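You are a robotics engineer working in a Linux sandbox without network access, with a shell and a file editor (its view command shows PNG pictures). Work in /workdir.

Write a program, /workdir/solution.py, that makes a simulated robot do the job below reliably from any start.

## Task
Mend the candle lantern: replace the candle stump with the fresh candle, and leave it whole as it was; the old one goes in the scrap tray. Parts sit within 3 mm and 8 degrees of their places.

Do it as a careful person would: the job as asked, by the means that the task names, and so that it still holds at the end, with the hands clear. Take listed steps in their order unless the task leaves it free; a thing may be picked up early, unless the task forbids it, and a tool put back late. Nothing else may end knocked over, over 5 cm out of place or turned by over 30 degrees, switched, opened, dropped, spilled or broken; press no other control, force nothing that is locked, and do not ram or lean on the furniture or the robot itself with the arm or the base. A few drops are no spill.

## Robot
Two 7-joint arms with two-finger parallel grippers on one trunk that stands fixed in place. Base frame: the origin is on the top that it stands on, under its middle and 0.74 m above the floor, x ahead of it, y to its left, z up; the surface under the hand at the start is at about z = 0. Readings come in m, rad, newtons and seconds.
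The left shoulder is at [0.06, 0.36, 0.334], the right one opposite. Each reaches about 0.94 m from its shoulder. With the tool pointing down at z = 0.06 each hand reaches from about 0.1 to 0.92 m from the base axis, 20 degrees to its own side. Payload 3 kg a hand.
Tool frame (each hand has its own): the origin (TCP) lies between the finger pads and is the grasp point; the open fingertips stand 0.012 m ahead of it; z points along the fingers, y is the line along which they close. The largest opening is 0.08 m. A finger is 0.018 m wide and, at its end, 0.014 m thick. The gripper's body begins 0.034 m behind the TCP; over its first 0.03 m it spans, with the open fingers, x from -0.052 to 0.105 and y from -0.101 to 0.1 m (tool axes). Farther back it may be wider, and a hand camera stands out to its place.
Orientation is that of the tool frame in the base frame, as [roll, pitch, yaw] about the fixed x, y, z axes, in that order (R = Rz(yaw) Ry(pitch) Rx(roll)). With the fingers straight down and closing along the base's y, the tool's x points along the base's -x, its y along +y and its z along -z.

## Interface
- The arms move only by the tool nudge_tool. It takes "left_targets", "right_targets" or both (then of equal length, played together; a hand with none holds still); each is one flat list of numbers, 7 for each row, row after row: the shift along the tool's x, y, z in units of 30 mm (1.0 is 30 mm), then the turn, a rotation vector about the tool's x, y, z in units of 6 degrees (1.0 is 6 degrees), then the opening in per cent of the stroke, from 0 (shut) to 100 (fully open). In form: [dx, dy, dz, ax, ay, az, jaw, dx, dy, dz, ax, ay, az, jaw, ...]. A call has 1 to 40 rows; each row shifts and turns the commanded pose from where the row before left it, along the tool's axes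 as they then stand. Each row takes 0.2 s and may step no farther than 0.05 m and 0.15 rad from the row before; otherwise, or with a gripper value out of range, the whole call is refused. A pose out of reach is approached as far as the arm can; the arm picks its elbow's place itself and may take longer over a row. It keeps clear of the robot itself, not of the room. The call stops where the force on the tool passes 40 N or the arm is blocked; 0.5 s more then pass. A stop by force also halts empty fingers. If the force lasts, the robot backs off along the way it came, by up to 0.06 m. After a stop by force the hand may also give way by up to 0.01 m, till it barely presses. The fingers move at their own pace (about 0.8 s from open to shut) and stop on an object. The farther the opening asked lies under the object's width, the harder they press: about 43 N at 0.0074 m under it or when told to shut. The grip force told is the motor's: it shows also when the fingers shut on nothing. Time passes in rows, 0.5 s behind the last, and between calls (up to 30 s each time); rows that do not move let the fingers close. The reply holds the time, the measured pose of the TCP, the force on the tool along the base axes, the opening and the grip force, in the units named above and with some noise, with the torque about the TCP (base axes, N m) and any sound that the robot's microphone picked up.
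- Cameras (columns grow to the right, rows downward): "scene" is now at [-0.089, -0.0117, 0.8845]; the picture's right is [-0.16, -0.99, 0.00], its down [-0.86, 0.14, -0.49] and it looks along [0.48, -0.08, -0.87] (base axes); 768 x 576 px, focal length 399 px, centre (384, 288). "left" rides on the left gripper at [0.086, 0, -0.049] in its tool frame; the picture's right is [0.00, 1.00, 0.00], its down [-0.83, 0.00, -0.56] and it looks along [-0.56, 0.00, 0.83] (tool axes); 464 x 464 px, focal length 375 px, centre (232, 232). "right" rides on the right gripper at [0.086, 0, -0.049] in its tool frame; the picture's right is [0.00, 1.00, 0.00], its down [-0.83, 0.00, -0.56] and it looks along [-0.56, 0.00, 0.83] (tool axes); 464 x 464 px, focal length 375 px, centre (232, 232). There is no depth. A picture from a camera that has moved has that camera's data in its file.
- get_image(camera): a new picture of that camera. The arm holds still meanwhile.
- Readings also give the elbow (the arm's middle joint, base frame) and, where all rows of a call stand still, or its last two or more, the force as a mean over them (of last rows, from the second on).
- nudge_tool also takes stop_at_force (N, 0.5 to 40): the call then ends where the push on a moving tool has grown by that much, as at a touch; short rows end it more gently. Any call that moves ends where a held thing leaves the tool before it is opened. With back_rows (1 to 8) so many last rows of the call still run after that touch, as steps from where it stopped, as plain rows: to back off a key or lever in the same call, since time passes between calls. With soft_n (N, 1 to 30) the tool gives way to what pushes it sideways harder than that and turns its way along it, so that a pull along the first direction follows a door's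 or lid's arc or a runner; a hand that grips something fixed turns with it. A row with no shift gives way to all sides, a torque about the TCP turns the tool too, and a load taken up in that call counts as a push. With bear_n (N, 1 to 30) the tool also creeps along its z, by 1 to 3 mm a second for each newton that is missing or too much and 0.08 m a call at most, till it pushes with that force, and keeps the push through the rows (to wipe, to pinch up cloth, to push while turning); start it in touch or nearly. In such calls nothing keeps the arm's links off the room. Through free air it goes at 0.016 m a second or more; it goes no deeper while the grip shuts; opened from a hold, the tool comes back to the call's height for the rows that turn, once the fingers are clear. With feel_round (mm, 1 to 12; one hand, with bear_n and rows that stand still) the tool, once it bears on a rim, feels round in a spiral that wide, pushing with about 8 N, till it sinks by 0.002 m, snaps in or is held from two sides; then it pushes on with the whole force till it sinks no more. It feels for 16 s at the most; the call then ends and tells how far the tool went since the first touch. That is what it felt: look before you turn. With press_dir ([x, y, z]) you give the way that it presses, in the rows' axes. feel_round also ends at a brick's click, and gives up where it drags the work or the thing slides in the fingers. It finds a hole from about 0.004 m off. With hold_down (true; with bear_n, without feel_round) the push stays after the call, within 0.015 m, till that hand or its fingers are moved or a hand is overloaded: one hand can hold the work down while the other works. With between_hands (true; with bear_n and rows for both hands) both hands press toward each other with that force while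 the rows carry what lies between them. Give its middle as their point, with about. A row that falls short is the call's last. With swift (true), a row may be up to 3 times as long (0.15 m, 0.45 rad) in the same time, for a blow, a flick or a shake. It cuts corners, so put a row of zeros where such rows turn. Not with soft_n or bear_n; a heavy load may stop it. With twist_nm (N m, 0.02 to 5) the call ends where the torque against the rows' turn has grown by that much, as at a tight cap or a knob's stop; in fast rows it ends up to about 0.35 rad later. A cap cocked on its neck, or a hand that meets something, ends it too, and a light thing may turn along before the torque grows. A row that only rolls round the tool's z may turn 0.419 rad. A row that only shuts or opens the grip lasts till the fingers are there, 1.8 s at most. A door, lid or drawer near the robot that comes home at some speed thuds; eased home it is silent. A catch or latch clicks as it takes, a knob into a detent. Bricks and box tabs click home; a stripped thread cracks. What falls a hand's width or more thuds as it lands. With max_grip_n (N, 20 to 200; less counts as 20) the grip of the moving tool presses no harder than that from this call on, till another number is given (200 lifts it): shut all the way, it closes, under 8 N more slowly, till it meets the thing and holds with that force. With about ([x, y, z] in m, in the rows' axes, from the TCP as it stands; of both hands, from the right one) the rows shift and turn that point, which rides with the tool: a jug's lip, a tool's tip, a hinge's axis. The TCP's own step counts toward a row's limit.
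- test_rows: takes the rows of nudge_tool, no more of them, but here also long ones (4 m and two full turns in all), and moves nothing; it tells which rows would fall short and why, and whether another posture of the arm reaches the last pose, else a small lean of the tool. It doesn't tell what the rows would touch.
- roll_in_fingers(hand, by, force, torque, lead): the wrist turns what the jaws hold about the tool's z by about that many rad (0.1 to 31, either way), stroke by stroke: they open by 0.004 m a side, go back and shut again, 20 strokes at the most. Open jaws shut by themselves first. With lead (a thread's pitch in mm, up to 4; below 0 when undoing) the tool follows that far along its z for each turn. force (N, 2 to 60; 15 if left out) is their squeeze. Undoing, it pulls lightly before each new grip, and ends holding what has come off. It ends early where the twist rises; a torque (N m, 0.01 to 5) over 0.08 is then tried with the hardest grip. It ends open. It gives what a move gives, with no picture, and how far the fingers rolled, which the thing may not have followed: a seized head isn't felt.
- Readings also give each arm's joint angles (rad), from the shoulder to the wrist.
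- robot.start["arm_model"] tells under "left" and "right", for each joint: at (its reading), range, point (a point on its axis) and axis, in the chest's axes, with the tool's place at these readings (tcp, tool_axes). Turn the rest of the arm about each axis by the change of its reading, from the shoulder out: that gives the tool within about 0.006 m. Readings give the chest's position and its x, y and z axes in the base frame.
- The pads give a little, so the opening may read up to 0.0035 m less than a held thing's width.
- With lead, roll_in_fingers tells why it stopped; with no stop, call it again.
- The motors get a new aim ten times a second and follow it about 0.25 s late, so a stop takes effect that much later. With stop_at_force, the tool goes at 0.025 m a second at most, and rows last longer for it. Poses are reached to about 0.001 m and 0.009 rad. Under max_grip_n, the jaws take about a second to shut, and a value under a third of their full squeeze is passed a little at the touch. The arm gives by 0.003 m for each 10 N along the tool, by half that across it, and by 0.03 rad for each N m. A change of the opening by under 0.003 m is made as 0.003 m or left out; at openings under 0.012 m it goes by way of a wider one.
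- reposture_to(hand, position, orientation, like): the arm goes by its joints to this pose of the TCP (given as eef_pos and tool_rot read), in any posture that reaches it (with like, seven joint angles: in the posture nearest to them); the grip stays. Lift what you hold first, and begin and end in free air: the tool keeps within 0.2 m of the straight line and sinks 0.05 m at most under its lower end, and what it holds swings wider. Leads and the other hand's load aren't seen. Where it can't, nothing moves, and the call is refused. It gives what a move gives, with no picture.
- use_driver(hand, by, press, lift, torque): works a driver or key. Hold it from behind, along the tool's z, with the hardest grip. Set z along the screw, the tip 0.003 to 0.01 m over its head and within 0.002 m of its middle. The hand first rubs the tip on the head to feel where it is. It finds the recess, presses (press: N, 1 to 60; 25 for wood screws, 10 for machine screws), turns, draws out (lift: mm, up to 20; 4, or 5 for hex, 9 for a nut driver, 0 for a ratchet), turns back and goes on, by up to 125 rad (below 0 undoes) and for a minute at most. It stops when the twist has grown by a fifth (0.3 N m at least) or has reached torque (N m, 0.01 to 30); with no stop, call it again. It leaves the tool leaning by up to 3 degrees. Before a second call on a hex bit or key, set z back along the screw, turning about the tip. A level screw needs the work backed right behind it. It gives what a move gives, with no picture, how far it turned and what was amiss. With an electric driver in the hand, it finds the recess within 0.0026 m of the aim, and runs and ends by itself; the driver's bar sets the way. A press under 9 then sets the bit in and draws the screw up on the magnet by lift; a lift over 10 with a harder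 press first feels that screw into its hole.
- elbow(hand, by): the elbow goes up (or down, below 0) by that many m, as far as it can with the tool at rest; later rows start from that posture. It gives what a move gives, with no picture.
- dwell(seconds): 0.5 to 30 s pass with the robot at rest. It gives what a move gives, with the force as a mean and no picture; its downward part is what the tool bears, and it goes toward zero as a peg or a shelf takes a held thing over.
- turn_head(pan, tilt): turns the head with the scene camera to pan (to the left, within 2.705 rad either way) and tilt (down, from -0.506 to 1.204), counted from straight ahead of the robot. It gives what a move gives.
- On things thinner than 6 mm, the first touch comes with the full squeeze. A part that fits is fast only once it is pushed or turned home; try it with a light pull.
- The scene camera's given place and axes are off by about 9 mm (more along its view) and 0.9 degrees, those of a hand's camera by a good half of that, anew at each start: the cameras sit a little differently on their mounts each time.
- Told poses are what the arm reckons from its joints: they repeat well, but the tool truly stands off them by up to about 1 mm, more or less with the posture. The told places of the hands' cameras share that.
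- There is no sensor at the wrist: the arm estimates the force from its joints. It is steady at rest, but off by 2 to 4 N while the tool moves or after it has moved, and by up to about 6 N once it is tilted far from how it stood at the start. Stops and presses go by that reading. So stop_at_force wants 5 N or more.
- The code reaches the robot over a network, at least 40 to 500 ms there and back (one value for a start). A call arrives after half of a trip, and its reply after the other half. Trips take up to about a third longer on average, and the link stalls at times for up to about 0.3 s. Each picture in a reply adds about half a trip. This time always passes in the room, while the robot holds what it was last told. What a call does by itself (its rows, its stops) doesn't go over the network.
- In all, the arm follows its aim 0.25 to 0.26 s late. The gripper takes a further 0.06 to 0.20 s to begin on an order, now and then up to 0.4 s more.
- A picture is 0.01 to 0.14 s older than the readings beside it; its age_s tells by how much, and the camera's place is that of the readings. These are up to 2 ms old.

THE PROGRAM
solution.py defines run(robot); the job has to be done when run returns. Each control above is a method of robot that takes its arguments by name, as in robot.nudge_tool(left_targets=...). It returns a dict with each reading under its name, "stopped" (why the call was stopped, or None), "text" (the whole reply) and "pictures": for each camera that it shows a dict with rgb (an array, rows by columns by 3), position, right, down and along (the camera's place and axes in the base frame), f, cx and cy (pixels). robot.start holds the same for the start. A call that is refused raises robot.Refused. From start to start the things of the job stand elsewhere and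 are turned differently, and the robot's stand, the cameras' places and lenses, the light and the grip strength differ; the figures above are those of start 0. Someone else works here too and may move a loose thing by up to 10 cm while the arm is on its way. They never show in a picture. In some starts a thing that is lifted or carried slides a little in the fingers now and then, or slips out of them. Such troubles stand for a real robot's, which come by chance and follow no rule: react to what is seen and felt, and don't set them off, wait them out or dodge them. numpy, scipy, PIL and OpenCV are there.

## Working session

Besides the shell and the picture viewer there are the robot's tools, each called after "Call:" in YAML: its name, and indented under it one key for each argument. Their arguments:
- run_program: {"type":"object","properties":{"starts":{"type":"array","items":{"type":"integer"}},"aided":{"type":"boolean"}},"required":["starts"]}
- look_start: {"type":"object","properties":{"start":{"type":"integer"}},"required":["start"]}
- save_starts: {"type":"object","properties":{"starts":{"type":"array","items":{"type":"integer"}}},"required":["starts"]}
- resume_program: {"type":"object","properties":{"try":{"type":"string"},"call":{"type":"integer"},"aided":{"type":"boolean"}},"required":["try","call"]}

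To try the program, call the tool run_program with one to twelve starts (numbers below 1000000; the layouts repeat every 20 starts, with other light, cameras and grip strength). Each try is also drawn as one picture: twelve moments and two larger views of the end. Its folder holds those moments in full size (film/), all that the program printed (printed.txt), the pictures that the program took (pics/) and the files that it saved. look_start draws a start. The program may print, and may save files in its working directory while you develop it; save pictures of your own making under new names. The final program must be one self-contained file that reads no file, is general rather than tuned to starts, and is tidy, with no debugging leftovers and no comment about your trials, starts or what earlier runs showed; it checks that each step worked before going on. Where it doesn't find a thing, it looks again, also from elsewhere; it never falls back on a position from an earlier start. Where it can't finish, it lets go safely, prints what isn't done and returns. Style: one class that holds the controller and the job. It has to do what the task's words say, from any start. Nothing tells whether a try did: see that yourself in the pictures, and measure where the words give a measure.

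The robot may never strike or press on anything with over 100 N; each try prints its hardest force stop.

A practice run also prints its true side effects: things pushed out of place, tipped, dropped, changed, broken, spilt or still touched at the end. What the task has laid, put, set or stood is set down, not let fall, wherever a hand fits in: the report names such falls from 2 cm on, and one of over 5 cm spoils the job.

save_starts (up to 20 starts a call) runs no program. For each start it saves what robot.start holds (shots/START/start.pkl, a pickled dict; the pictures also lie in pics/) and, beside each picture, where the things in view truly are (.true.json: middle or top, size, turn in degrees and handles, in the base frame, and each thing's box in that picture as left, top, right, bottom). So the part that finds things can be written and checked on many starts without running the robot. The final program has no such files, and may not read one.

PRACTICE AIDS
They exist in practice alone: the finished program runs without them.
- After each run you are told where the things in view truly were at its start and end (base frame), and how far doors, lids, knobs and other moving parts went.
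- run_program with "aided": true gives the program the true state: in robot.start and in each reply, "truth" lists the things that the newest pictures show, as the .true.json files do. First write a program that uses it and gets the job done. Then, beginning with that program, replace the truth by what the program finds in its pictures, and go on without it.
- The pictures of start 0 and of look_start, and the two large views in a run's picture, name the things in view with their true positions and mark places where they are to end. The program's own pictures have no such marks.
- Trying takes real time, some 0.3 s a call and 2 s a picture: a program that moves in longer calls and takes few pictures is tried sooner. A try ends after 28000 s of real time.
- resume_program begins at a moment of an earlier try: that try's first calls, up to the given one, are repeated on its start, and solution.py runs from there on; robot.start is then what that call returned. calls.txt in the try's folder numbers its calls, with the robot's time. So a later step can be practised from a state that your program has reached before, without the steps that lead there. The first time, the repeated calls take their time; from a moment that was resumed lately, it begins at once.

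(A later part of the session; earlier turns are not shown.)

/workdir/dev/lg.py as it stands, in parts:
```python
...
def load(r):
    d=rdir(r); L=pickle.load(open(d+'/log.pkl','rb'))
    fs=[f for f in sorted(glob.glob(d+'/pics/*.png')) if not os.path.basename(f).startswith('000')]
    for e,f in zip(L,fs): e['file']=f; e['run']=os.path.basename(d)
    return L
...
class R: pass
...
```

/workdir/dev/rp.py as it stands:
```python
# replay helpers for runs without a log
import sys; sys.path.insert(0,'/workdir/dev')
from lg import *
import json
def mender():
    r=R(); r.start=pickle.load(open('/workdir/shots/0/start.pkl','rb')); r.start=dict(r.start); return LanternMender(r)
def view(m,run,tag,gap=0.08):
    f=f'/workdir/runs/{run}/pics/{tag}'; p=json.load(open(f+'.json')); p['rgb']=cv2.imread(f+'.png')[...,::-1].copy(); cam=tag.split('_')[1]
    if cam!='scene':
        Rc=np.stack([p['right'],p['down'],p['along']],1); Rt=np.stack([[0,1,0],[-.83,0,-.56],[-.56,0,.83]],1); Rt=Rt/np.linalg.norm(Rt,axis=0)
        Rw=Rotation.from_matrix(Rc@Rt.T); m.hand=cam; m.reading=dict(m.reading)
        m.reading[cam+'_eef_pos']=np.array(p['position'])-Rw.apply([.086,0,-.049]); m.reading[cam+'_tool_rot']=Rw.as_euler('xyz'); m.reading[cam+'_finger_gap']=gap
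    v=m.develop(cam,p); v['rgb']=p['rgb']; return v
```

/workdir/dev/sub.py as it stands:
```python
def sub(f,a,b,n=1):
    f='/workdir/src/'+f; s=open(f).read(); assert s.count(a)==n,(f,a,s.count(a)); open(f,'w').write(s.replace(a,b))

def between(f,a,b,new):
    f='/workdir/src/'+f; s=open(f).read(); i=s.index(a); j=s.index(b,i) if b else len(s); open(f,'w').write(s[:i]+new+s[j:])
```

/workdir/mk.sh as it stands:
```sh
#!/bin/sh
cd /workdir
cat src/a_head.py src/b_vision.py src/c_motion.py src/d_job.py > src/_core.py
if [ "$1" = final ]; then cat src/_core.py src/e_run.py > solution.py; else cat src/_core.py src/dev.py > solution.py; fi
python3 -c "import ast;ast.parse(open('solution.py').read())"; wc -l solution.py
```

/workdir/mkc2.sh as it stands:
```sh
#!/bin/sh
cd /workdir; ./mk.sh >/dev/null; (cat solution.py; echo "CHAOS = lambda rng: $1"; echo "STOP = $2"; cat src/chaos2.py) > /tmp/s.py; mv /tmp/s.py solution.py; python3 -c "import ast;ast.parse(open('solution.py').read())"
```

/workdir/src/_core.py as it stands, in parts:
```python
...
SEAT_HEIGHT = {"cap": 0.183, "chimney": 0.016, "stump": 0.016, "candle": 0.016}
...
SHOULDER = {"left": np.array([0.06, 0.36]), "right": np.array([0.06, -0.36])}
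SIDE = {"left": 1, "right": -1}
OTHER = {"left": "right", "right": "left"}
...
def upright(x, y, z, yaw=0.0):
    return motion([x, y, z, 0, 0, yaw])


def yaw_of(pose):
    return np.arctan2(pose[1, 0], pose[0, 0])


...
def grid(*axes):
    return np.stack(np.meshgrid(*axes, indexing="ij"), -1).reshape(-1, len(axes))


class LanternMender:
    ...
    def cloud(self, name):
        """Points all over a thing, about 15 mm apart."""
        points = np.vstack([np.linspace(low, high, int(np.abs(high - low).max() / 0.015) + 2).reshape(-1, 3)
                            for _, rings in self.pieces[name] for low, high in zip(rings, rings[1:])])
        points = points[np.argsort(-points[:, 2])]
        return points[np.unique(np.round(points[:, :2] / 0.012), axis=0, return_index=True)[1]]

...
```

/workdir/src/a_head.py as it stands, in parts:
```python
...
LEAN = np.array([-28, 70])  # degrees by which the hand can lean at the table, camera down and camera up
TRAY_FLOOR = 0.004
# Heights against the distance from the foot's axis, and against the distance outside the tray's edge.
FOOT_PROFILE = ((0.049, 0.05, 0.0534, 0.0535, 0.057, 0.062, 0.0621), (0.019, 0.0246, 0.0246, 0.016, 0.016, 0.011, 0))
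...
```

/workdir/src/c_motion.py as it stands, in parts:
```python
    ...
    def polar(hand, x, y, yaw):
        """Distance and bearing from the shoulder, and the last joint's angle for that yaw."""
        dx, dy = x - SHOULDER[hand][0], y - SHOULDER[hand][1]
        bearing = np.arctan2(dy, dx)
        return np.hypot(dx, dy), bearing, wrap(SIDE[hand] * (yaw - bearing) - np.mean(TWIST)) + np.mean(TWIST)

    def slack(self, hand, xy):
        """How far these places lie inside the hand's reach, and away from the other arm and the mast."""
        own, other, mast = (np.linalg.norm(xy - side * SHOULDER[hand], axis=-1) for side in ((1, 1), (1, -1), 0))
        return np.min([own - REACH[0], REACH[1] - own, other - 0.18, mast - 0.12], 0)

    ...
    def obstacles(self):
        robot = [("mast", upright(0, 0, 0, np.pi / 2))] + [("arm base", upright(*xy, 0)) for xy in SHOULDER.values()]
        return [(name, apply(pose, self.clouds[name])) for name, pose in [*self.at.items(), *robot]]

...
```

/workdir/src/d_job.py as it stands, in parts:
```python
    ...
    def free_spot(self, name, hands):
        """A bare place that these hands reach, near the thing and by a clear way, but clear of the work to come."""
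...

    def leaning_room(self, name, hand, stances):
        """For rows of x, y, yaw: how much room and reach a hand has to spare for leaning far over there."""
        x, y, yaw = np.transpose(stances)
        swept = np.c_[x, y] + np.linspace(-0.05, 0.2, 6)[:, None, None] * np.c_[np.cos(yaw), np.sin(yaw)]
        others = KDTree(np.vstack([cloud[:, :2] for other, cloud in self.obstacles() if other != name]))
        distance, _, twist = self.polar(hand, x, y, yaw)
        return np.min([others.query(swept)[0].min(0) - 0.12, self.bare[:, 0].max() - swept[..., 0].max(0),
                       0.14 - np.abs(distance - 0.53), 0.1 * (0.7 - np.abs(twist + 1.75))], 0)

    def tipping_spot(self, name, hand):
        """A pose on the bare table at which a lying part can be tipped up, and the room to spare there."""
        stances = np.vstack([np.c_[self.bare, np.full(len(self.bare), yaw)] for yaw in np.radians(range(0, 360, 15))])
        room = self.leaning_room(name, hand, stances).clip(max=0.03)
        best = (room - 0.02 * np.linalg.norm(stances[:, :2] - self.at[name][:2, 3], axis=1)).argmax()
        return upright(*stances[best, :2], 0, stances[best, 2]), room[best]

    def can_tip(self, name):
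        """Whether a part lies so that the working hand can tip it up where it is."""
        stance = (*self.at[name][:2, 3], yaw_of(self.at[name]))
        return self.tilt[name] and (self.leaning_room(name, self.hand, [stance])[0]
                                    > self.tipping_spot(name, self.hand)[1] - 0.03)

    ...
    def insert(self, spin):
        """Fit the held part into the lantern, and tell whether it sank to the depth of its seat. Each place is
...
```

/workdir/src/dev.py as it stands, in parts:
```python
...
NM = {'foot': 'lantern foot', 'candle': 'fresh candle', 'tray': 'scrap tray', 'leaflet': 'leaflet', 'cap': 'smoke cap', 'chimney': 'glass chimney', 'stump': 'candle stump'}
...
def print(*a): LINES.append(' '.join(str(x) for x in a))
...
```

```bash
cd /workdir && python3 - <<'E'
import sys; sys.path.insert(0,'dev')
from sub import *
sub('c_motion.py','''        """How far these places lie inside the hand's reach, and away from the other arm and the mast."""
        own, other, mast = (np.linalg.norm(xy - side * SHOULDER[hand], axis=-1) for side in ((1, 1), (1, -1), 0))
''','''        """How far these places lie inside the hand's reach, away from the other arm, and not behind the mast."""
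        own, other = (np.linalg.norm(xy - SHOULDER[side], axis=-1) for side in (hand, OTHER[hand]))
        mast = np.linalg.norm(np.linspace(SHOULDER[hand], xy, 25), axis=-1).min(0)
''')
between('d_job.py','    def leaning_room','    def tipping_spot','''    def leaning_room(self, name, hand, stances):
        """For rows of x, y, yaw: how much room and reach an arm has to spare for leaning its hand far over there."""
        x, y, yaw = np.transpose(stances)
        to_wrist = np.c_[x, y] + np.linspace(-0.05, 0.2, 6)[:, None, None] * np.c_[np.cos(yaw), np.sin(yaw)]
        swept = np.vstack([to_wrist, np.linspace(to_wrist[-1], SHOULDER[hand], 7)[1:3]])
        others = KDTree(np.vstack([cloud[:, :2] for other, cloud in self.obstacles() if other != name]))
        distance, _, twist = self.polar(hand, x, y, yaw)
        return np.min([others.query(swept)[0].min(0) - 0.11, self.bare[:, 0].max() - swept[..., 0].max(0),
                       self.slack(hand, np.c_[x, y]) - 0.04, 0.14 - np.abs(distance - 0.53),
                       0.1 * (0.7 - np.abs(twist + 1.75))], 0)

''')
E
./mk.sh >/dev/null; cat > dev/room.py <<'E'
import sys; sys.path.insert(0,'/workdir/dev')
from rp import *
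for s in range(20):
    r=R(); r.start=dict(pickle.load(open(f'/workdir/shots/{s}/start.pkl','rb'))); m=LanternMender(r)
    T={}
    for f in glob.glob(f'/workdir/shots/{s}/pics/*.true.json'):
        t=json.load(open(f)); t=t if isinstance(t,list) else t.get('things',t)
        for x in t:
            for k,n in NM.items():
                if x['name']==n: T[k]=x
    for k in ('foot','candle','tray','leaflet'):
        if k in T:
            c=T[k].get('centre',T[k].get('top')); m.at[k]=upright(c[0],c[1],0,np.radians(T[k]['yaw']))
    m.at.setdefault('leaflet',upright(.58,0,0,-np.pi/2)); m.at.setdefault('tray',upright(.31,-.41,0,-np.pi/2))
    for p in ('cap','chimney','stump'): m.at[p]=m.at['foot']@upright(0,0,SEAT_HEIGHT[p])
    g=grid(np.arange(.1,.645,.02),np.arange(-.54,.545,.02)); tr=KDTree(np.vstack([c[:,:2] for _,c in m.obstacles()])); m.bare=g[tr.query(g)[0]>.06]
    m.at['cap']=m.free_spot('cap',['left']); m.on['cap']='table'
    out=[]
    for h in SIDE:
        p,room=m.tipping_spot('cap',h); out.append(f"{h} {p[:2,3]} tw {m.polar(h,*p[:2,3],yaw_of(p))[2]:.2f} room {room:.3f}")
    m.at['chimney']=m.free_spot('chimney',['left']); m.on['chimney']='table'
    for h in SIDE:
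        p,room=m.tipping_spot('candle',h); out.append(f"| {h} {p[:2,3]} room {room:.3f}")
    print(s,*out, 'slack', [round(float(m.slack(h,m.at[k][:2,3])),2) for k in('foot','candle') for h in SIDE])
E
OMP_NUM_THREADS=1 timeout 500 python3 dev/room.py
```

```text
0 left [0.44 0.54] tw -1.23 room 0.018 right [ 0.48 -0.26] tw -1.60 room -0.014 | left [0.4  0.54] room -0.008 | right [0.32 0.16] room -0.035 slack [0.1, 0.1, 0.03, 0.1]
1 left [0.54 0.42] tw -1.70 room 0.030 right [0.36 0.16] tw -2.62 room -0.017 | left [0.36 0.14] room -0.018 | right [0.38 0.14] room -0.024 slack [0.15, 0.15, -0.11, 0.01]
2 left [0.5  0.54] tw -2.48 room -0.003 right [ 0.5  -0.54] tw -1.17 room -0.001 | left [0.4  0.24] room -0.045 | right [ 0.5  -0.54] room -0.001 slack [0.12, 0.14, -0.09, 0.03]
3 left [0.42 0.54] tw -0.99 room -0.008 right [ 0.58 -0.44] tw -1.46 room 0.006 | left [0.48 0.38] room -0.046 | right [ 0.42 -0.54] room -0.006 slack [-0.0, 0.05, -0.01, 0.06]
4 left [0.48 0.48] tw -2.11 room 0.030 right [0.4  0.22] tw -1.32 room -0.002 | left [0.4  0.18] room -0.007 | right [0.4  0.16] room 0.003 slack [0.13, 0.1, 0.09, 0.12]
5 left [0.5 0.5] tw -1.36 room 0.030 right [ 0.48 -0.54] tw -1.19 room 0.006 | left [0.42 0.24] room -0.030 | right [ 0.48 -0.54] room 0.006 slack [0.1, 0.11, -0.07, 0.05]
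6 left [0.44 0.54] tw -2.27 room -0.003 right [ 0.58 -0.46] tw -1.50 room 0.006 | left [0.34 0.14] room -0.043 | right [0.34 0.22] room -0.014 slack [0.12, 0.12, -0.06, 0.05]
7 left [0.46 0.54] tw -1.21 room 0.016 right [ 0.52 -0.42] tw -0.92 room -0.024 | left [0.42 0.54] room 0.009 | right [0.36 0.16] room -0.028 slack [0.14, 0.14, 0.0, 0.09]
8 left [0.38 0.54] tw -0.77 room -0.028 right [ 0.5  -0.54] tw -1.17 room -0.001 | left [0.34 0.1 ] room -0.009 | right [ 0.5  -0.54] room -0.001 slack [0.01, 0.08, 0.01, 0.07]
9 left [0.48 0.52] tw -1.41 room 0.030 right [ 0.34 -0.12] tw -2.17 room -0.032 | left [0.48 0.28] room -0.001 | right [0.46 0.22] room -0.035 slack [0.15, 0.15, 0.05, 0.11]
10 left [0.46 0.5 ] tw -1.38 room 0.030 right [0.42 0.24] tw -1.33 room -0.030 | left [0.34 0.08] room -0.010 | right [0.32 0.08] room -0.017 slack [0.03, -0.02, 0.02, 0.09]
11 left [0.46 0.5 ] tw -1.38 room 0.030 right [ 0.36 -0.1 ] tw -2.17 room -0.004 | left [0.42 0.54] room -0.022 | right [0.4  0.22] room -0.024 slack [0.18, 0.16, -0.01, 0.08]
12 left [0.34 0.1 ] tw -2.39 room -0.016 right [0.34 0.14] tw -1.03 room -0.004 | left [0.4  0.54] room -0.005 | right [0.34 0.24] room -0.024 slack [0.13, 0.12, 0.02, 0.0]
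13 left [0.44 0.52] tw -2.49 room -0.004 right [ 0.52 -0.38] tw -0.83 room -0.024 | left [0.3 0.1] room -0.036 | right [0.32 0.14] room -0.027 slack [0.12, 0.1, -0.08, 0.02]
14 left [0.48 0.54] tw -1.19 room -0.000 right [ 0.52 -0.44] tw -0.96 room -0.024 | left [0.44 0.54] room 0.030 | right [ 0.52 -0.44] room -0.024 slack [0.04, 0.04, 0.02, 0.08]
15 left [0.54 0.24] tw -2.11 room 0.030 right [0.46 0.14] tw -1.46 room 0.020 | left [0.46 0.5 ] room 0.030 | right [0.26 0.  ] room -0.026 slack [0.09, 0.02, -0.1, -0.03]
16 left [0.38 0.54] tw -0.77 room -0.028 right [ 0.38 -0.04] tw -2.36 room -0.002 | left [ 0.36 -0.04] room -0.031 | right [ 0.38 -0.04] room -0.002 slack [-0.0, 0.07, -0.02, 0.08]
17 left [0.58 0.3 ] tw -2.50 room -0.009 right [0.38 0.24] tw -1.28 room -0.010 | left [0.44 0.54] room 0.030 | right [0.38 0.24] room -0.010 slack [0.1, 0.12, 0.09, -0.06]
18 left [0.42 0.54] tw -1.25 room -0.001 right [ 0.5  -0.54] tw -1.17 room -0.001 | left [0.34 0.1 ] room -0.016 | right [0.38 0.  ] room -0.011 slack [-0.11, 0.01, 0.11, 0.11]
19 left [0.48 0.54] tw -1.19 room 0.005 right [ 0.58 -0.48] tw -1.54 room 0.006 | left [ 0.34 -0.08] room -0.026 | right [ 0.42 -0.54] room -0.006 slack [0.05, 0.1, -0.01, 0.08]
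```

```bash
cd /workdir && python3 - <<'E'
import sys; sys.path.insert(0,'dev')
from sub import *
between('d_job.py','    def leaning_room','    def tipping_spot','''    def leaning_room(self, name, hand, stances):
        """For rows of x, y, yaw: how much room and reach an arm has to spare for leaning its hand far over there."""
        xy, yaw = np.asarray(stances)[:, :2], np.asarray(stances)[:, 2]
        distance, _, twist = self.polar(hand, *xy.T, yaw)
        rooms = [self.slack(hand, xy) - 0.03, 0.14 - np.abs(distance - 0.53), 0.1 * (0.7 - np.abs(twist + 1.75))]
        others = np.vstack([cloud for other, cloud in self.obstacles() if other != name])
        for ahead, inward, z, radius in LEANING_ARM:
            centre = xy + ahead * np.c_[np.cos(yaw), np.sin(yaw)]
            centre += inward * (SHOULDER[hand] - centre)
            apart = KDTree(others.clip(max=(1, 1, z))).query(np.c_[centre, np.full(len(xy), z)])[0]
            rooms += [apart - radius, self.bare[:, 0].max() - centre[:, 0]]
        return np.min(rooms, 0)

''')
sub('a_head.py','''TRAY_FLOOR = 0.004
''','''# The leaning arm as balls: how far ahead of the TCP, what share of the way to the shoulder, height and radius.
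LEANING_ARM = ((0, 0, 0.03, 0.11), (0.07, 0, 0.04, 0.11), (0.19, 0, 0.11, 0.08), (0.2, 0.17, 0.11, 0.095),
               (0.2, 0.33, 0.22, 0.085))
TRAY_FLOOR = 0.004
''')
E
./mk.sh >/dev/null; OMP_NUM_THREADS=1 timeout 500 python3 dev/room.py
```

```text
0 left [0.46 0.5 ] tw -1.38 room 0.030 right [ 0.52 -0.48] tw -1.56 room 0.030 | left [0.42 0.54] room 0.012 | right [ 0.56 -0.5 ] room 0.030 slack [0.1, 0.1, 0.03, 0.1]
1 left [0.5 0.3] tw -1.96 room 0.030 right [0.42 0.18] tw -2.42 room 0.003 | left [0.5  0.54] room 0.001 | right [0.32 0.16] room 0.001 slack [0.15, 0.15, -0.11, 0.01]
2 left [0.44 0.54] tw -2.01 room 0.030 right [ 0.5  -0.38] tw -1.35 room 0.030 | left [ 0.5  -0.16] room -0.013 | right [ 0.5  -0.38] room 0.030 slack [0.12, 0.14, -0.09, 0.03]
3 left [0.42 0.54] tw -1.25 room 0.008 right [ 0.48 -0.42] tw -1.45 room 0.030 | left [0.36 0.02] room 0.003 | right [0.36 0.2 ] room 0.005 slack [-0.0, 0.05, -0.01, 0.06]
4 left [0.48 0.4 ] tw -1.93 room 0.030 right [ 0.52 -0.5 ] tw -1.60 room 0.030 | left [0.42 0.16] room 0.019 | right [0.4  0.16] room 0.030 slack [0.13, 0.1, 0.09, 0.12]
5 left [0.58 0.46] tw -2.02 room 0.030 right [ 0.44 -0.54] tw -1.49 room 0.030 | left [0.42 0.24] room -0.011 | right [0.36 0.22] room 0.017 slack [0.1, 0.11, -0.07, 0.05]
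6 left [0.44 0.54] tw -2.01 room 0.029 right [ 0.48 -0.44] tw -1.50 room 0.030 | left [0.38 0.18] room -0.023 | right [ 0.5  -0.54] room 0.029 slack [0.12, 0.12, -0.06, 0.05]
7 left [0.44 0.54] tw -1.49 room 0.030 right [ 0.5  -0.48] tw -1.58 room 0.030 | left [0.42 0.54] room 0.012 | right [ 0.5  -0.48] room 0.030 slack [0.14, 0.14, 0.0, 0.09]
8 left [0.4  0.54] tw -1.01 room -0.005 right [ 0.56 -0.36] tw -1.57 room 0.030 | left [0.36 0.08] room 0.020 | right [0.32 0.04] room 0.030 slack [0.01, 0.08, 0.01, 0.07]
9 left [0.5  0.46] tw -1.53 room 0.030 right [ 0.46 -0.54] tw -1.47 room 0.025 | left [0.6  0.46] room 0.026 | right [ 0.46 -0.54] room 0.025 slack [0.15, 0.15, 0.05, 0.11]
10 left [0.48 0.38] tw -1.36 room 0.030 right [0.26 0.04] tw -1.25 room -0.005 | left [0.36 0.08] room 0.020 | right [0.34 0.08] room 0.030 slack [0.03, -0.02, 0.02, 0.09]
11 left [0.48 0.44] tw -1.50 room 0.030 right [ 0.46 -0.54] tw -1.47 room 0.028 | left [0.64 0.3 ] room -0.007 | right [ 0.46 -0.54] room 0.028 slack [0.18, 0.16, -0.01, 0.08]
12 left [0.56 0.52] tw -1.62 room 0.028 right [ 0.48 -0.5 ] tw -1.37 room 0.030 | left [0.48 0.36] room 0.002 | right [ 0.48 -0.5 ] room 0.030 slack [0.13, 0.12, 0.02, 0.0]
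13 left [0.44 0.52] tw -2.23 room 0.022 right [ 0.52 -0.44] tw -1.48 room 0.030 | left [0.56 0.52] room -0.010 | right [ 0.5  -0.54] room 0.030 slack [0.12, 0.1, -0.08, 0.02]
14 left [0.5 0.5] tw -1.36 room 0.030 right [ 0.48 -0.5 ] tw -1.37 room 0.030 | left [0.48 0.44] room 0.030 | right [ 0.48 -0.5 ] room 0.030 slack [0.04, 0.04, 0.02, 0.08]
15 left [0.48 0.14] tw -2.14 room 0.030 right [0.48 0.12] tw -1.50 room 0.030 | left [0.48 0.46] room 0.030 | right [0.3 0. ] room -0.003 slack [0.09, 0.02, -0.1, -0.03]
16 left [ 0.38 -0.02] tw -2.01 room 0.012 right [ 0.56 -0.36] tw -1.57 room 0.030 | left [0.4  0.02] room 0.016 | right [ 0.46 -0.54] room 0.030 slack [-0.0, 0.07, -0.02, 0.08]
17 left [0.62 0.44] tw -1.71 room 0.020 right [ 0.44 -0.54] tw -1.23 room 0.018 | left [0.44 0.54] room 0.030 | right [ 0.44 -0.54] room 0.018 slack [0.1, 0.12, 0.09, -0.06]
18 left [0.52 0.54] tw -2.21 room 0.019 right [ 0.5  -0.42] tw -1.44 room 0.030 | left [0.36 0.08] room 0.020 | right [ 0.5  -0.42] room 0.030 slack [-0.11, 0.01, 0.11, 0.11]
19 left [0.44 0.54] tw -1.49 room 0.025 right [ 0.48 -0.44] tw -1.50 room 0.030 | left [0.48 0.54] room 0.014 | right [ 0.48 -0.54] room 0.007 slack [0.05, 0.1, -0.01, 0.08]
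```

```bash
cd /workdir && python3 - <<'E'
import sys; sys.path.insert(0,'dev')
from sub import *
sub('d_job.py','''                                    > self.tipping_spot(name, self.hand)[1] - 0.03)''','''                                    > min(0, self.tipping_spot(name, self.hand)[1] - 0.015))''')
E
./mkc2.sh "[('cap','table',0.1,rng.uniform(1.2,1.4))] + [('cap','',0,0.2)] * int(rng.integers(2))" True; tail -1 solution.py
```

```text
Dev = Chaos
```

Call:
run_program:
  starts: [200,213,202,203,216,217,218,212]
  aided: true

```text
start 200: the program ran to its end; ended at 253 s after 112 calls; force stops 0; side effects: none; picture: runs/035_start200/film.png
truly, at the start (base frame, m): lantern foot middle [0.251, 0.001, 0.013], turned -43.0 degrees; fresh candle middle [0.362, 0.239, 0.032], turned 156.0 degrees; glass chimney middle [0.251, 0.001, 0.104], turned -43.0 degrees; smoke cap middle [0.251, 0.001, 0.209], turned -43.0 degrees; candle stump middle [0.251, 0.001, 0.045], turned -43.0 degrees; scrap tray top [0.31, -0.36, 0.004], turned -90.0 degrees; leaflet middle [0.604, 0.012, 0.133], turned -72.0 degrees
truly, at the end (base frame, m): lantern foot middle [0.251, 0.001, 0.013], turned -43.0 degrees; fresh candle middle [0.362, 0.239, 0.032], turned 156.0 degrees; glass chimney middle [0.251, 0.001, 0.104], turned -43.0 degrees; smoke cap middle [0.477, 0.489, 0.026], turned -174.0 degrees; candle stump middle [0.251, 0.001, 0.045], turned -43.0 degrees; scrap tray top [0.31, -0.36, 0.004], turned -90.0 degrees

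start 213: the program ran to its end; ended at 288 s after 133 calls; force stops 0; side effects: none; picture: runs/035_start213/film.png
truly, at the start (base frame, m): lantern foot middle [0.308, -0.04, 0.013], turned -93.0 degrees; fresh candle middle [0.186, 0.185, 0.032], turned -143.0 degrees; glass chimney middle [0.308, -0.04, 0.104], turned -93.0 degrees; smoke cap middle [0.308, -0.04, 0.209], turned -93.0 degrees; candle stump middle [0.308, -0.04, 0.045], turned -93.0 degrees; scrap tray top [0.31, -0.36, 0.004], turned -90.0 degrees; leaflet middle [0.525, 0.082, 0.133], turned -92.0 degrees
truly, at the end (base frame, m): lantern foot middle [0.308, -0.04, 0.013], turned -93.0 degrees; fresh candle middle [0.186, 0.185, 0.032], turned -143.0 degrees; glass chimney middle [0.308, -0.04, 0.104], turned -93.0 degrees; smoke cap middle [0.434, 0.511, 0.026], turned 64.0 degrees; candle stump middle [0.308, -0.04, 0.045], turned -93.0 degrees; scrap tray top [0.31, -0.36, 0.004], turned -90.0 degrees

start 202: the program ran to its end; ended at 804 s after 453 calls; force stops 0; side effects: none; picture: runs/035_start202/film.png
truly, at the start (base frame, m): lantern foot middle [0.394, 0.107, 0.013], turned -97.0 degrees; fresh candle middle [0.22, 0.229, 0.032], turned 24.0 degrees; glass chimney middle [0.394, 0.107, 0.104], turned -97.0 degrees; smoke cap middle [0.394, 0.107, 0.209], turned -97.0 degrees; candle stump middle [0.394, 0.107, 0.045], turned -97.0 degrees; scrap tray top [0.31, -0.21, 0.004], turned -90.0 degrees; leaflet middle [0.615, 0.141, 0.133], turned -89.0 degrees
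truly, at the end (base frame, m): lantern foot middle [0.394, 0.107, 0.013], turned -97.0 degrees; fresh candle middle [0.395, 0.108, 0.048], turned -7.0 degrees; glass chimney middle [0.315, 0.405, 0.088], turned -97.0 degrees; smoke cap middle [0.516, 0.551, 0.026], turned -110.0 degrees

start 203: the program ran to its end; ended at 259 s after 105 calls; force stops 0; side effects: none; picture: runs/035_start203/film.png
truly, at the start (base frame, m): lantern foot middle [0.211, 0.102, 0.013], turned -108.0 degrees; fresh candle middle [0.34, 0.306, 0.032], turned -11.0 degrees; glass chimney middle [0.211, 0.102, 0.104], turned -108.0 degrees; smoke cap middle [0.211, 0.102, 0.209], turned -108.0 degrees; candle stump middle [0.211, 0.102, 0.045], turned -108.0 degrees; scrap tray top [0.26, -0.26, 0.004], turned -90.0 degrees; leaflet middle [0.57, 0.099, 0.133], turned -93.0 degrees
truly, at the end (base frame, m): lantern foot middle [0.211, 0.102, 0.013], turned -108.0 degrees; fresh candle middle [0.34, 0.306, 0.032], turned -11.0 degrees; glass chimney middle [0.211, 0.102, 0.104], turned -108.0 degrees; smoke cap middle [0.522, -0.418, 0.026], turned -28.0 degrees; candle stump middle [0.211, 0.102, 0.045], turned -108.0 degrees; scrap tray top [0.26, -0.26, 0.004], turned -90.0 degrees

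start 216: the program ran to its end; ended at 592 s after 292 calls; force stops 0; side effects: none; picture: runs/035_start216/film.png
truly, at the start (base frame, m): lantern foot middle [0.253, 0.132, 0.013], turned -114.0 degrees; fresh candle middle [0.332, 0.28, 0.032], turned 78.0 degrees; glass chimney middle [0.253, 0.132, 0.104], turned -114.0 degrees; smoke cap middle [0.253, 0.132, 0.209], turned -114.0 degrees; candle stump middle [0.253, 0.132, 0.045], turned -114.0 degrees; scrap tray top [0.31, -0.26, 0.004], turned -90.0 degrees; leaflet middle [0.613, 0.162, 0.133], turned -81.0 degrees
truly, at the end (base frame, m): lantern foot middle [0.253, 0.132, 0.013], turned -114.0 degrees; fresh candle middle [0.253, 0.132, 0.048], turned 156.0 degrees; glass chimney middle [0.253, 0.132, 0.104], turned -113.0 degrees; smoke cap middle [0.253, 0.132, 0.209], turned -131.0 degrees; candle stump middle [0.313, -0.263, 0.033], turned -165.0 degrees; scrap tray top [0.31, -0.26, 0.004], turned -90.0 degrees

start 217: the program ran to its end; ended at 232 s after 109 calls; force stops 0; side effects: none; picture: runs/035_start217/film.png
truly, at the start (base frame, m): lantern foot middle [0.326, 0.063, 0.013], turned -32.0 degrees; fresh candle middle [0.45, 0.389, 0.032], turned -110.0 degrees; glass chimney middle [0.326, 0.063, 0.104], turned -32.0 degrees; smoke cap middle [0.326, 0.063, 0.209], turned -32.0 degrees; candle stump middle [0.326, 0.063, 0.045], turned -32.0 degrees; scrap tray top [0.31, -0.26, 0.004], turned -90.0 degrees; leaflet middle [0.575, -0.07, 0.133], turned -103.0 degrees
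truly, at the end (base frame, m): lantern foot middle [0.326, 0.063, 0.013], turned -32.0 degrees; fresh candle middle [0.45, 0.389, 0.032], turned -110.0 degrees; glass chimney middle [0.326, 0.063, 0.104], turned -32.0 degrees; smoke cap middle [0.619, 0.428, 0.026], turned 79.0 degrees; candle stump middle [0.326, 0.063, 0.045], turned -32.0 degrees; scrap tray top [0.31, -0.26, 0.004], turned -90.0 degrees

start 218: the program ran to its end; ended at 208 s after 91 calls; force stops 0; side effects: none; picture: runs/035_start218/film.png
truly, at the start (base frame, m): lantern foot middle [0.223, 0.27, 0.013], turned -109.0 degrees; fresh candle middle [0.273, 0.013, 0.032], turned 144.0 degrees; glass chimney middle [0.223, 0.27, 0.104], turned -109.0 degrees; smoke cap middle [0.223, 0.27, 0.209], turned -109.0 degrees; candle stump middle [0.223, 0.27, 0.045], turned -109.0 degrees; scrap tray top [0.31, -0.21, 0.004], turned -90.0 degrees; leaflet middle [0.602, 0.075, 0.133], turned -71.0 degrees
truly, at the end (base frame, m): lantern foot middle [0.223, 0.27, 0.013], turned -109.0 degrees; fresh candle middle [0.273, 0.013, 0.032], turned 144.0 degrees; glass chimney middle [0.223, 0.27, 0.104], turned -109.0 degrees; smoke cap middle [0.526, -0.403, 0.026], turned -18.0 degrees; candle stump middle [0.223, 0.27, 0.045], turned -109.0 degrees; scrap tray top [0.31, -0.21, 0.004], turned -90.0 degrees

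start 212: the program ran to its end; ended at 243 s after 103 calls; force stops 0; side effects: none; picture: runs/035_start212/film.png
truly, at the start (base frame, m): lantern foot middle [0.353, -0.066, 0.013], turned -98.0 degrees; fresh candle middle [0.38, 0.349, 0.032], turned 177.0 degrees; glass chimney middle [0.353, -0.066, 0.104], turned -98.0 degrees; smoke cap middle [0.353, -0.066, 0.209], turned -98.0 degrees; candle stump middle [0.353, -0.066, 0.045], turned -98.0 degrees; scrap tray top [0.31, -0.31, 0.004], turned -90.0 degrees; leaflet middle [0.643, -0.021, 0.133], turned -95.0 degrees
truly, at the end (base frame, m): lantern foot middle [0.353, -0.066, 0.013], turned -98.0 degrees; fresh candle middle [0.38, 0.349, 0.032], turned 177.0 degrees; glass chimney middle [0.353, -0.066, 0.104], turned -98.0 degrees; smoke cap middle [0.404, 0.144, 0.026], turned 27.0 degrees; candle stump middle [0.353, -0.066, 0.045], turned -98.0 degrees; scrap tray top [0.31, -0.31, 0.004], turned -90.0 degrees
```

```bash
cd /workdir && for s in 200 213 202 203 216 217 218 212; do echo "#### $s"; grep -h "TIP\|NOTE\|STOP\|Bringing\|Stopped\|CHAOS\|^==\|sink" runs/035_start$s/dev.txt | cut -c1-190 | head -50; done
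```

```text
#### 200
== cap -> table call 8 t=26.5 real 38
   [38] CHAOS drop ('cap', 'table', 0.1, 1.2290464350899808) [476.7 481.9 100.3]
Bringing the cap to the table: the cap slipped out of the fingers.
   [62] CHAOS laid [422.3 -92.1] 5.768330037508248
Bringing the cap to the table: laid.
   [92] TIP cap left 130 [0.5 0.5] (np.float64(0.4296080593084631), np.float64(0.35093079924828974), np.float64(-1.3961052356881836))
Stopped: enough.
#### 213
== cap -> table call 9 t=29.3 real 39
   [40] CHAOS drop ('cap', 'table', 0.1, 1.213857300611305) [437.3 503.8 100.8]
Bringing the cap to the table: the cap slipped out of the fingers.
Bringing the cap to the table: the cap doesn't lie as it seemed to.
   [115] TIP cap left 130 [0.4 0.5] (np.float64(0.4230129613190232), np.float64(0.42240159479485784), np.float64(-2.1827088344449193))
Stopped: enough.
#### 202
== cap -> table call 9 t=30.6 real 39
   [37] t=94.2 STOP stopped in row 35 (left hand): the held thing left the tool; the commanded pose is now the z 0.0985 gap 0.0
Bringing the cap to the table: the cap slipped out of the fingers.
== chimney -> table call 64 t=135.5 real 81
== stump -> tray call 86 t=170.3 real 96
== candle -> foot call 117 t=228.7 real 118
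== chimney -> foot call 172 t=336.1 real 152
Bringing the chimney to the foot: the chimney has moved by 0.098 m.
   [198] NOTE right hand out of reach, approached as far as the arm can row 7 (row 7: the arm is stretched; short by 0.018 m and 0.0 rad)
   [199] NOTE right hand out of reach, approached as far as the arm can row 1 (row 1: the arm is stretched; short by 0.015 m and 0.0 rad)
   [200] NOTE right hand out of reach, approached as far as the arm can row 1 (row 1: the arm is stretched; short by 0.012 m and 0.0 rad)
   [201] NOTE right hand out of reach, approached as far as the arm can row 1 (row 1: the arm is stretched; short by 0.01 m and 0.0 rad)
Bringing the chimney to the foot: the right hand fell 0.011 m short.
   [209] NOTE right hand out of reach, approached as far as the arm can row 8 (row 8: the arm is stretched; short by 0.017 m and 0.105 rad)
   [210] NOTE right hand out of reach, approached as far as the arm can row 1 (row 1: the arm is stretched; short by 0.014 m and 0.087 rad)
   [211] NOTE right hand out of reach, approached as far as the arm can row 1 (row 1: the arm is stretched; short by 0.012 m and 0.07 rad)
   [212] NOTE right hand out of reach, approached as far as the arm can row 1 (row 1: the arm is stretched; short by 0.01 m and 0.052 rad)
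Bringing the chimney to the foot: the right hand fell 0.012 m short.
   [220] NOTE right hand out of reach, approached as far as the arm can row 9 (row 9: the arm is stretched; short by 0.015 m and 0.105 rad)
   [221] NOTE right hand out of reach, approached as far as the arm can row 1 (row 1: the arm is stretched; short by 0.012 m and 0.087 rad)
   [222] NOTE right hand out of reach, approached as far as the arm can row 1 (row 1: the arm is stretched; short by 0.01 m and 0.07 rad)
   [223] NOTE right hand out of reach, approached as far as the arm can row 1 (row 1: the arm is stretched; short by 0.008 m and 0.035 rad)
Bringing the chimney to the foot: the right hand fell 0.010 m short.
   [231] NOTE right hand out of reach, approached as far as the arm can row 14 (row 14: the arm is stretched; short by 0.009 m and 0.105 rad)
   [232] NOTE right hand out of reach, approached as far as the arm can row 2 (row 2: the arm is stretched; short by 0.01 m and 0.122 rad)
   [233] NOTE right hand out of reach, approached as far as the arm can row 1 (row 1: the arm is stretched; short by 0.008 m and 0.087 rad)
   [234] NOTE right hand out of reach, approached as far as the arm can row 1 (row 1: the arm is stretched; short by 0.007 m and 0.07 rad)
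Bringing the chimney to the foot: the right hand fell 0.009 m short.
   [242] NOTE right hand out of reach, approached as far as the arm can row 15 (row 15: the arm is stretched; short by 0.008 m and 0.105 rad)
   [243] NOTE right hand out of reach, approached as far as the arm can row 2 (row 2: the arm is stretched; short by 0.01 m and 0.105 rad)
   [244] NOTE right hand out of reach, approached as far as the arm can row 1 (row 1: the arm is stretched; short by 0.008 m and 0.07 rad)
   [245] NOTE right hand out of reach, approached as far as the arm can row 1 (row 1: the arm is stretched; short by 0.008 m and 0.07 rad)
Bringing the chimney to the foot: the right hand fell 0.011 m short.
   [253] NOTE right hand out of reach, approached as far as the arm can row 7 (row 7: the arm is stretched; short by 0.017 m and 0.0 rad)
   [254] NOTE right hand out of reach, approached as far as the arm can row 1 (row 1: the arm is stretched; short by 0.014 m and 0.0 rad)
   [255] NOTE right hand out of reach, approached as far as the arm can row 1 (row 1: the arm is stretched; short by 0.011 m and 0.0 rad)
   [256] NOTE right hand out of reach, approached as far as the arm can row 1 (row 1: the arm is stretched; short by 0.009 m and 0.0 rad)
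Bringing the chimney to the foot: the right hand fell 0.009 m short.
   [264] NOTE right hand out of reach, approached as far as the arm can row 8 (row 8: the arm is stretched; short by 0.017 m and 0.105 rad)
   [265] NOTE right hand out of reach, approached as far as the arm can row 1 (row 1: the arm is stretched; short by 0.013 m and 0.087 rad)
   [266] NOTE right hand out of reach, approached as far as the arm can row 1 (row 1: the arm is stretched; short by 0.012 m and 0.07 rad)
   [267] NOTE right hand out of reach, approached as far as the arm can row 1 (row 1: the arm is stretched; short by 0.01 m and 0.052 rad)
Bringing the chimney to the foot: the right hand fell 0.011 m short.
   [275] NOTE right hand out of reach, approached as far as the arm can row 9 (row 9: the arm is stretched; short by 0.015 m and 0.105 rad)
   [276] NOTE right hand out of reach, approached as far as the arm can row 1 (row 1: the arm is stretched; short by 0.012 m and 0.087 rad)
   [277] NOTE right hand out of reach, approached as far as the arm can row 1 (row 1: the arm is stretched; short by 0.01 m and 0.07 rad)
   [278] NOTE right hand out of reach, approached as far as the arm can row 1 (row 1: the arm is stretched; short by 0.009 m and 0.052 rad)
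Bringing the chimney to the foot: the right hand fell 0.010 m short.
   [286] NOTE right hand out of reach, approached as far as the arm can row 14 (row 14: the arm is stretched; short by 0.009 m and 0.105 rad)
   [287] NOTE right hand out of reach, approached as far as the arm can row 1 (row 1: the arm is stretched; short by 0.005 m and 0.052 rad)
#### 203
== cap -> table call 8 t=29.8 real 41
   [44] CHAOS drop ('cap', 'table', 0.1, 1.3690055021179022) [ 493.3 -383.8  100.9]
Bringing the cap to the table: the cap slipped out of the fingers.
   [51] TIP cap right 48 [ 0.5 -0.4] (np.float64(0.4314779112248295), np.float64(-0.09703401692172071), np.float64(-1.6369511658498332))
   [87] TIP cap right 130 [ 0.5 -0.4] (np.float64(0.4588052973842605), np.float64(-0.174324990198084), np.float64(-1.1775824243584037))
Stopped: enough.
#### 216
== cap -> table call 9 t=32.2 real 41
   [43] CHAOS drop ('cap', 'table', 0.1, 1.2969367780366183) [ 550.9 -306.4  100. ]
Bringing the cap to the table: the cap slipped out of the fingers.
== chimney -> table call 70 t=165.8 real 91
== stump -> tray call 92 t=207.5 real 108
== candle -> foot call 164 t=362.5 real 155
   [188] t=428.0 STOP stopped in row 1 (right hand): the held thing left the tool; the commanded pose is now the z 0.0922 gap 0.0
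Bringing the candle to the foot: the candle slipped out of the fingers.
== chimney -> foot call 228 t=489.9 real 197
== cap -> foot call 259 t=538.8 real 215
#### 217
== cap -> table call 8 t=27.7 real 40
   [39] CHAOS drop ('cap', 'table', 0.1, 1.2182305894114156) [623.1 422.4 101.1]
Bringing the cap to the table: the cap slipped out of the fingers.
   [64] CHAOS laid [423.2 231.2] 0.7525033412625366
Bringing the cap to the table: laid.
   [93] TIP cap left 130 [0.6 0.5] (np.float64(0.5697602888373225), np.float64(0.16209221891584435), np.float64(-1.7033832449373918))
Stopped: enough.
#### 218
== cap -> table call 9 t=28.9 real 39
   [24] NOTE right hand out of reach, approached as far as the arm can row 10 (row 10: the arm would meet the other arm; short by 0.003 m and 0.105 rad)
   [42] CHAOS drop ('cap', 'table', 0.1, 1.330060042391267) [ 494.9 -395.6   99.2]
Bringing the cap to the table: the cap slipped out of the fingers.
Bringing the cap to the table: the cap doesn't lie as it seemed to.
   [75] TIP cap right 130 [ 0.5 -0.4] (np.float64(0.4636140374564571), np.float64(-0.14115169163886523), np.float64(-1.5579897876251683))
Stopped: enough.
#### 212
== cap -> table call 8 t=29.9 real 41
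   [38] CHAOS drop ('cap', 'table', 0.1, 1.35834624624624) [398.9 139.   99. ]
Bringing the cap to the table: the cap slipped out of the fingers.
   [60] CHAOS laid [265.6  54.5] 5.130511604849349
Bringing the cap to the table: laid.
   [86] TIP cap left 130 [0.4 0.2] (np.float64(0.4184883554295107), np.float64(-0.5106502832953589), np.float64(-2.032356782456268))
Stopped: enough.
```

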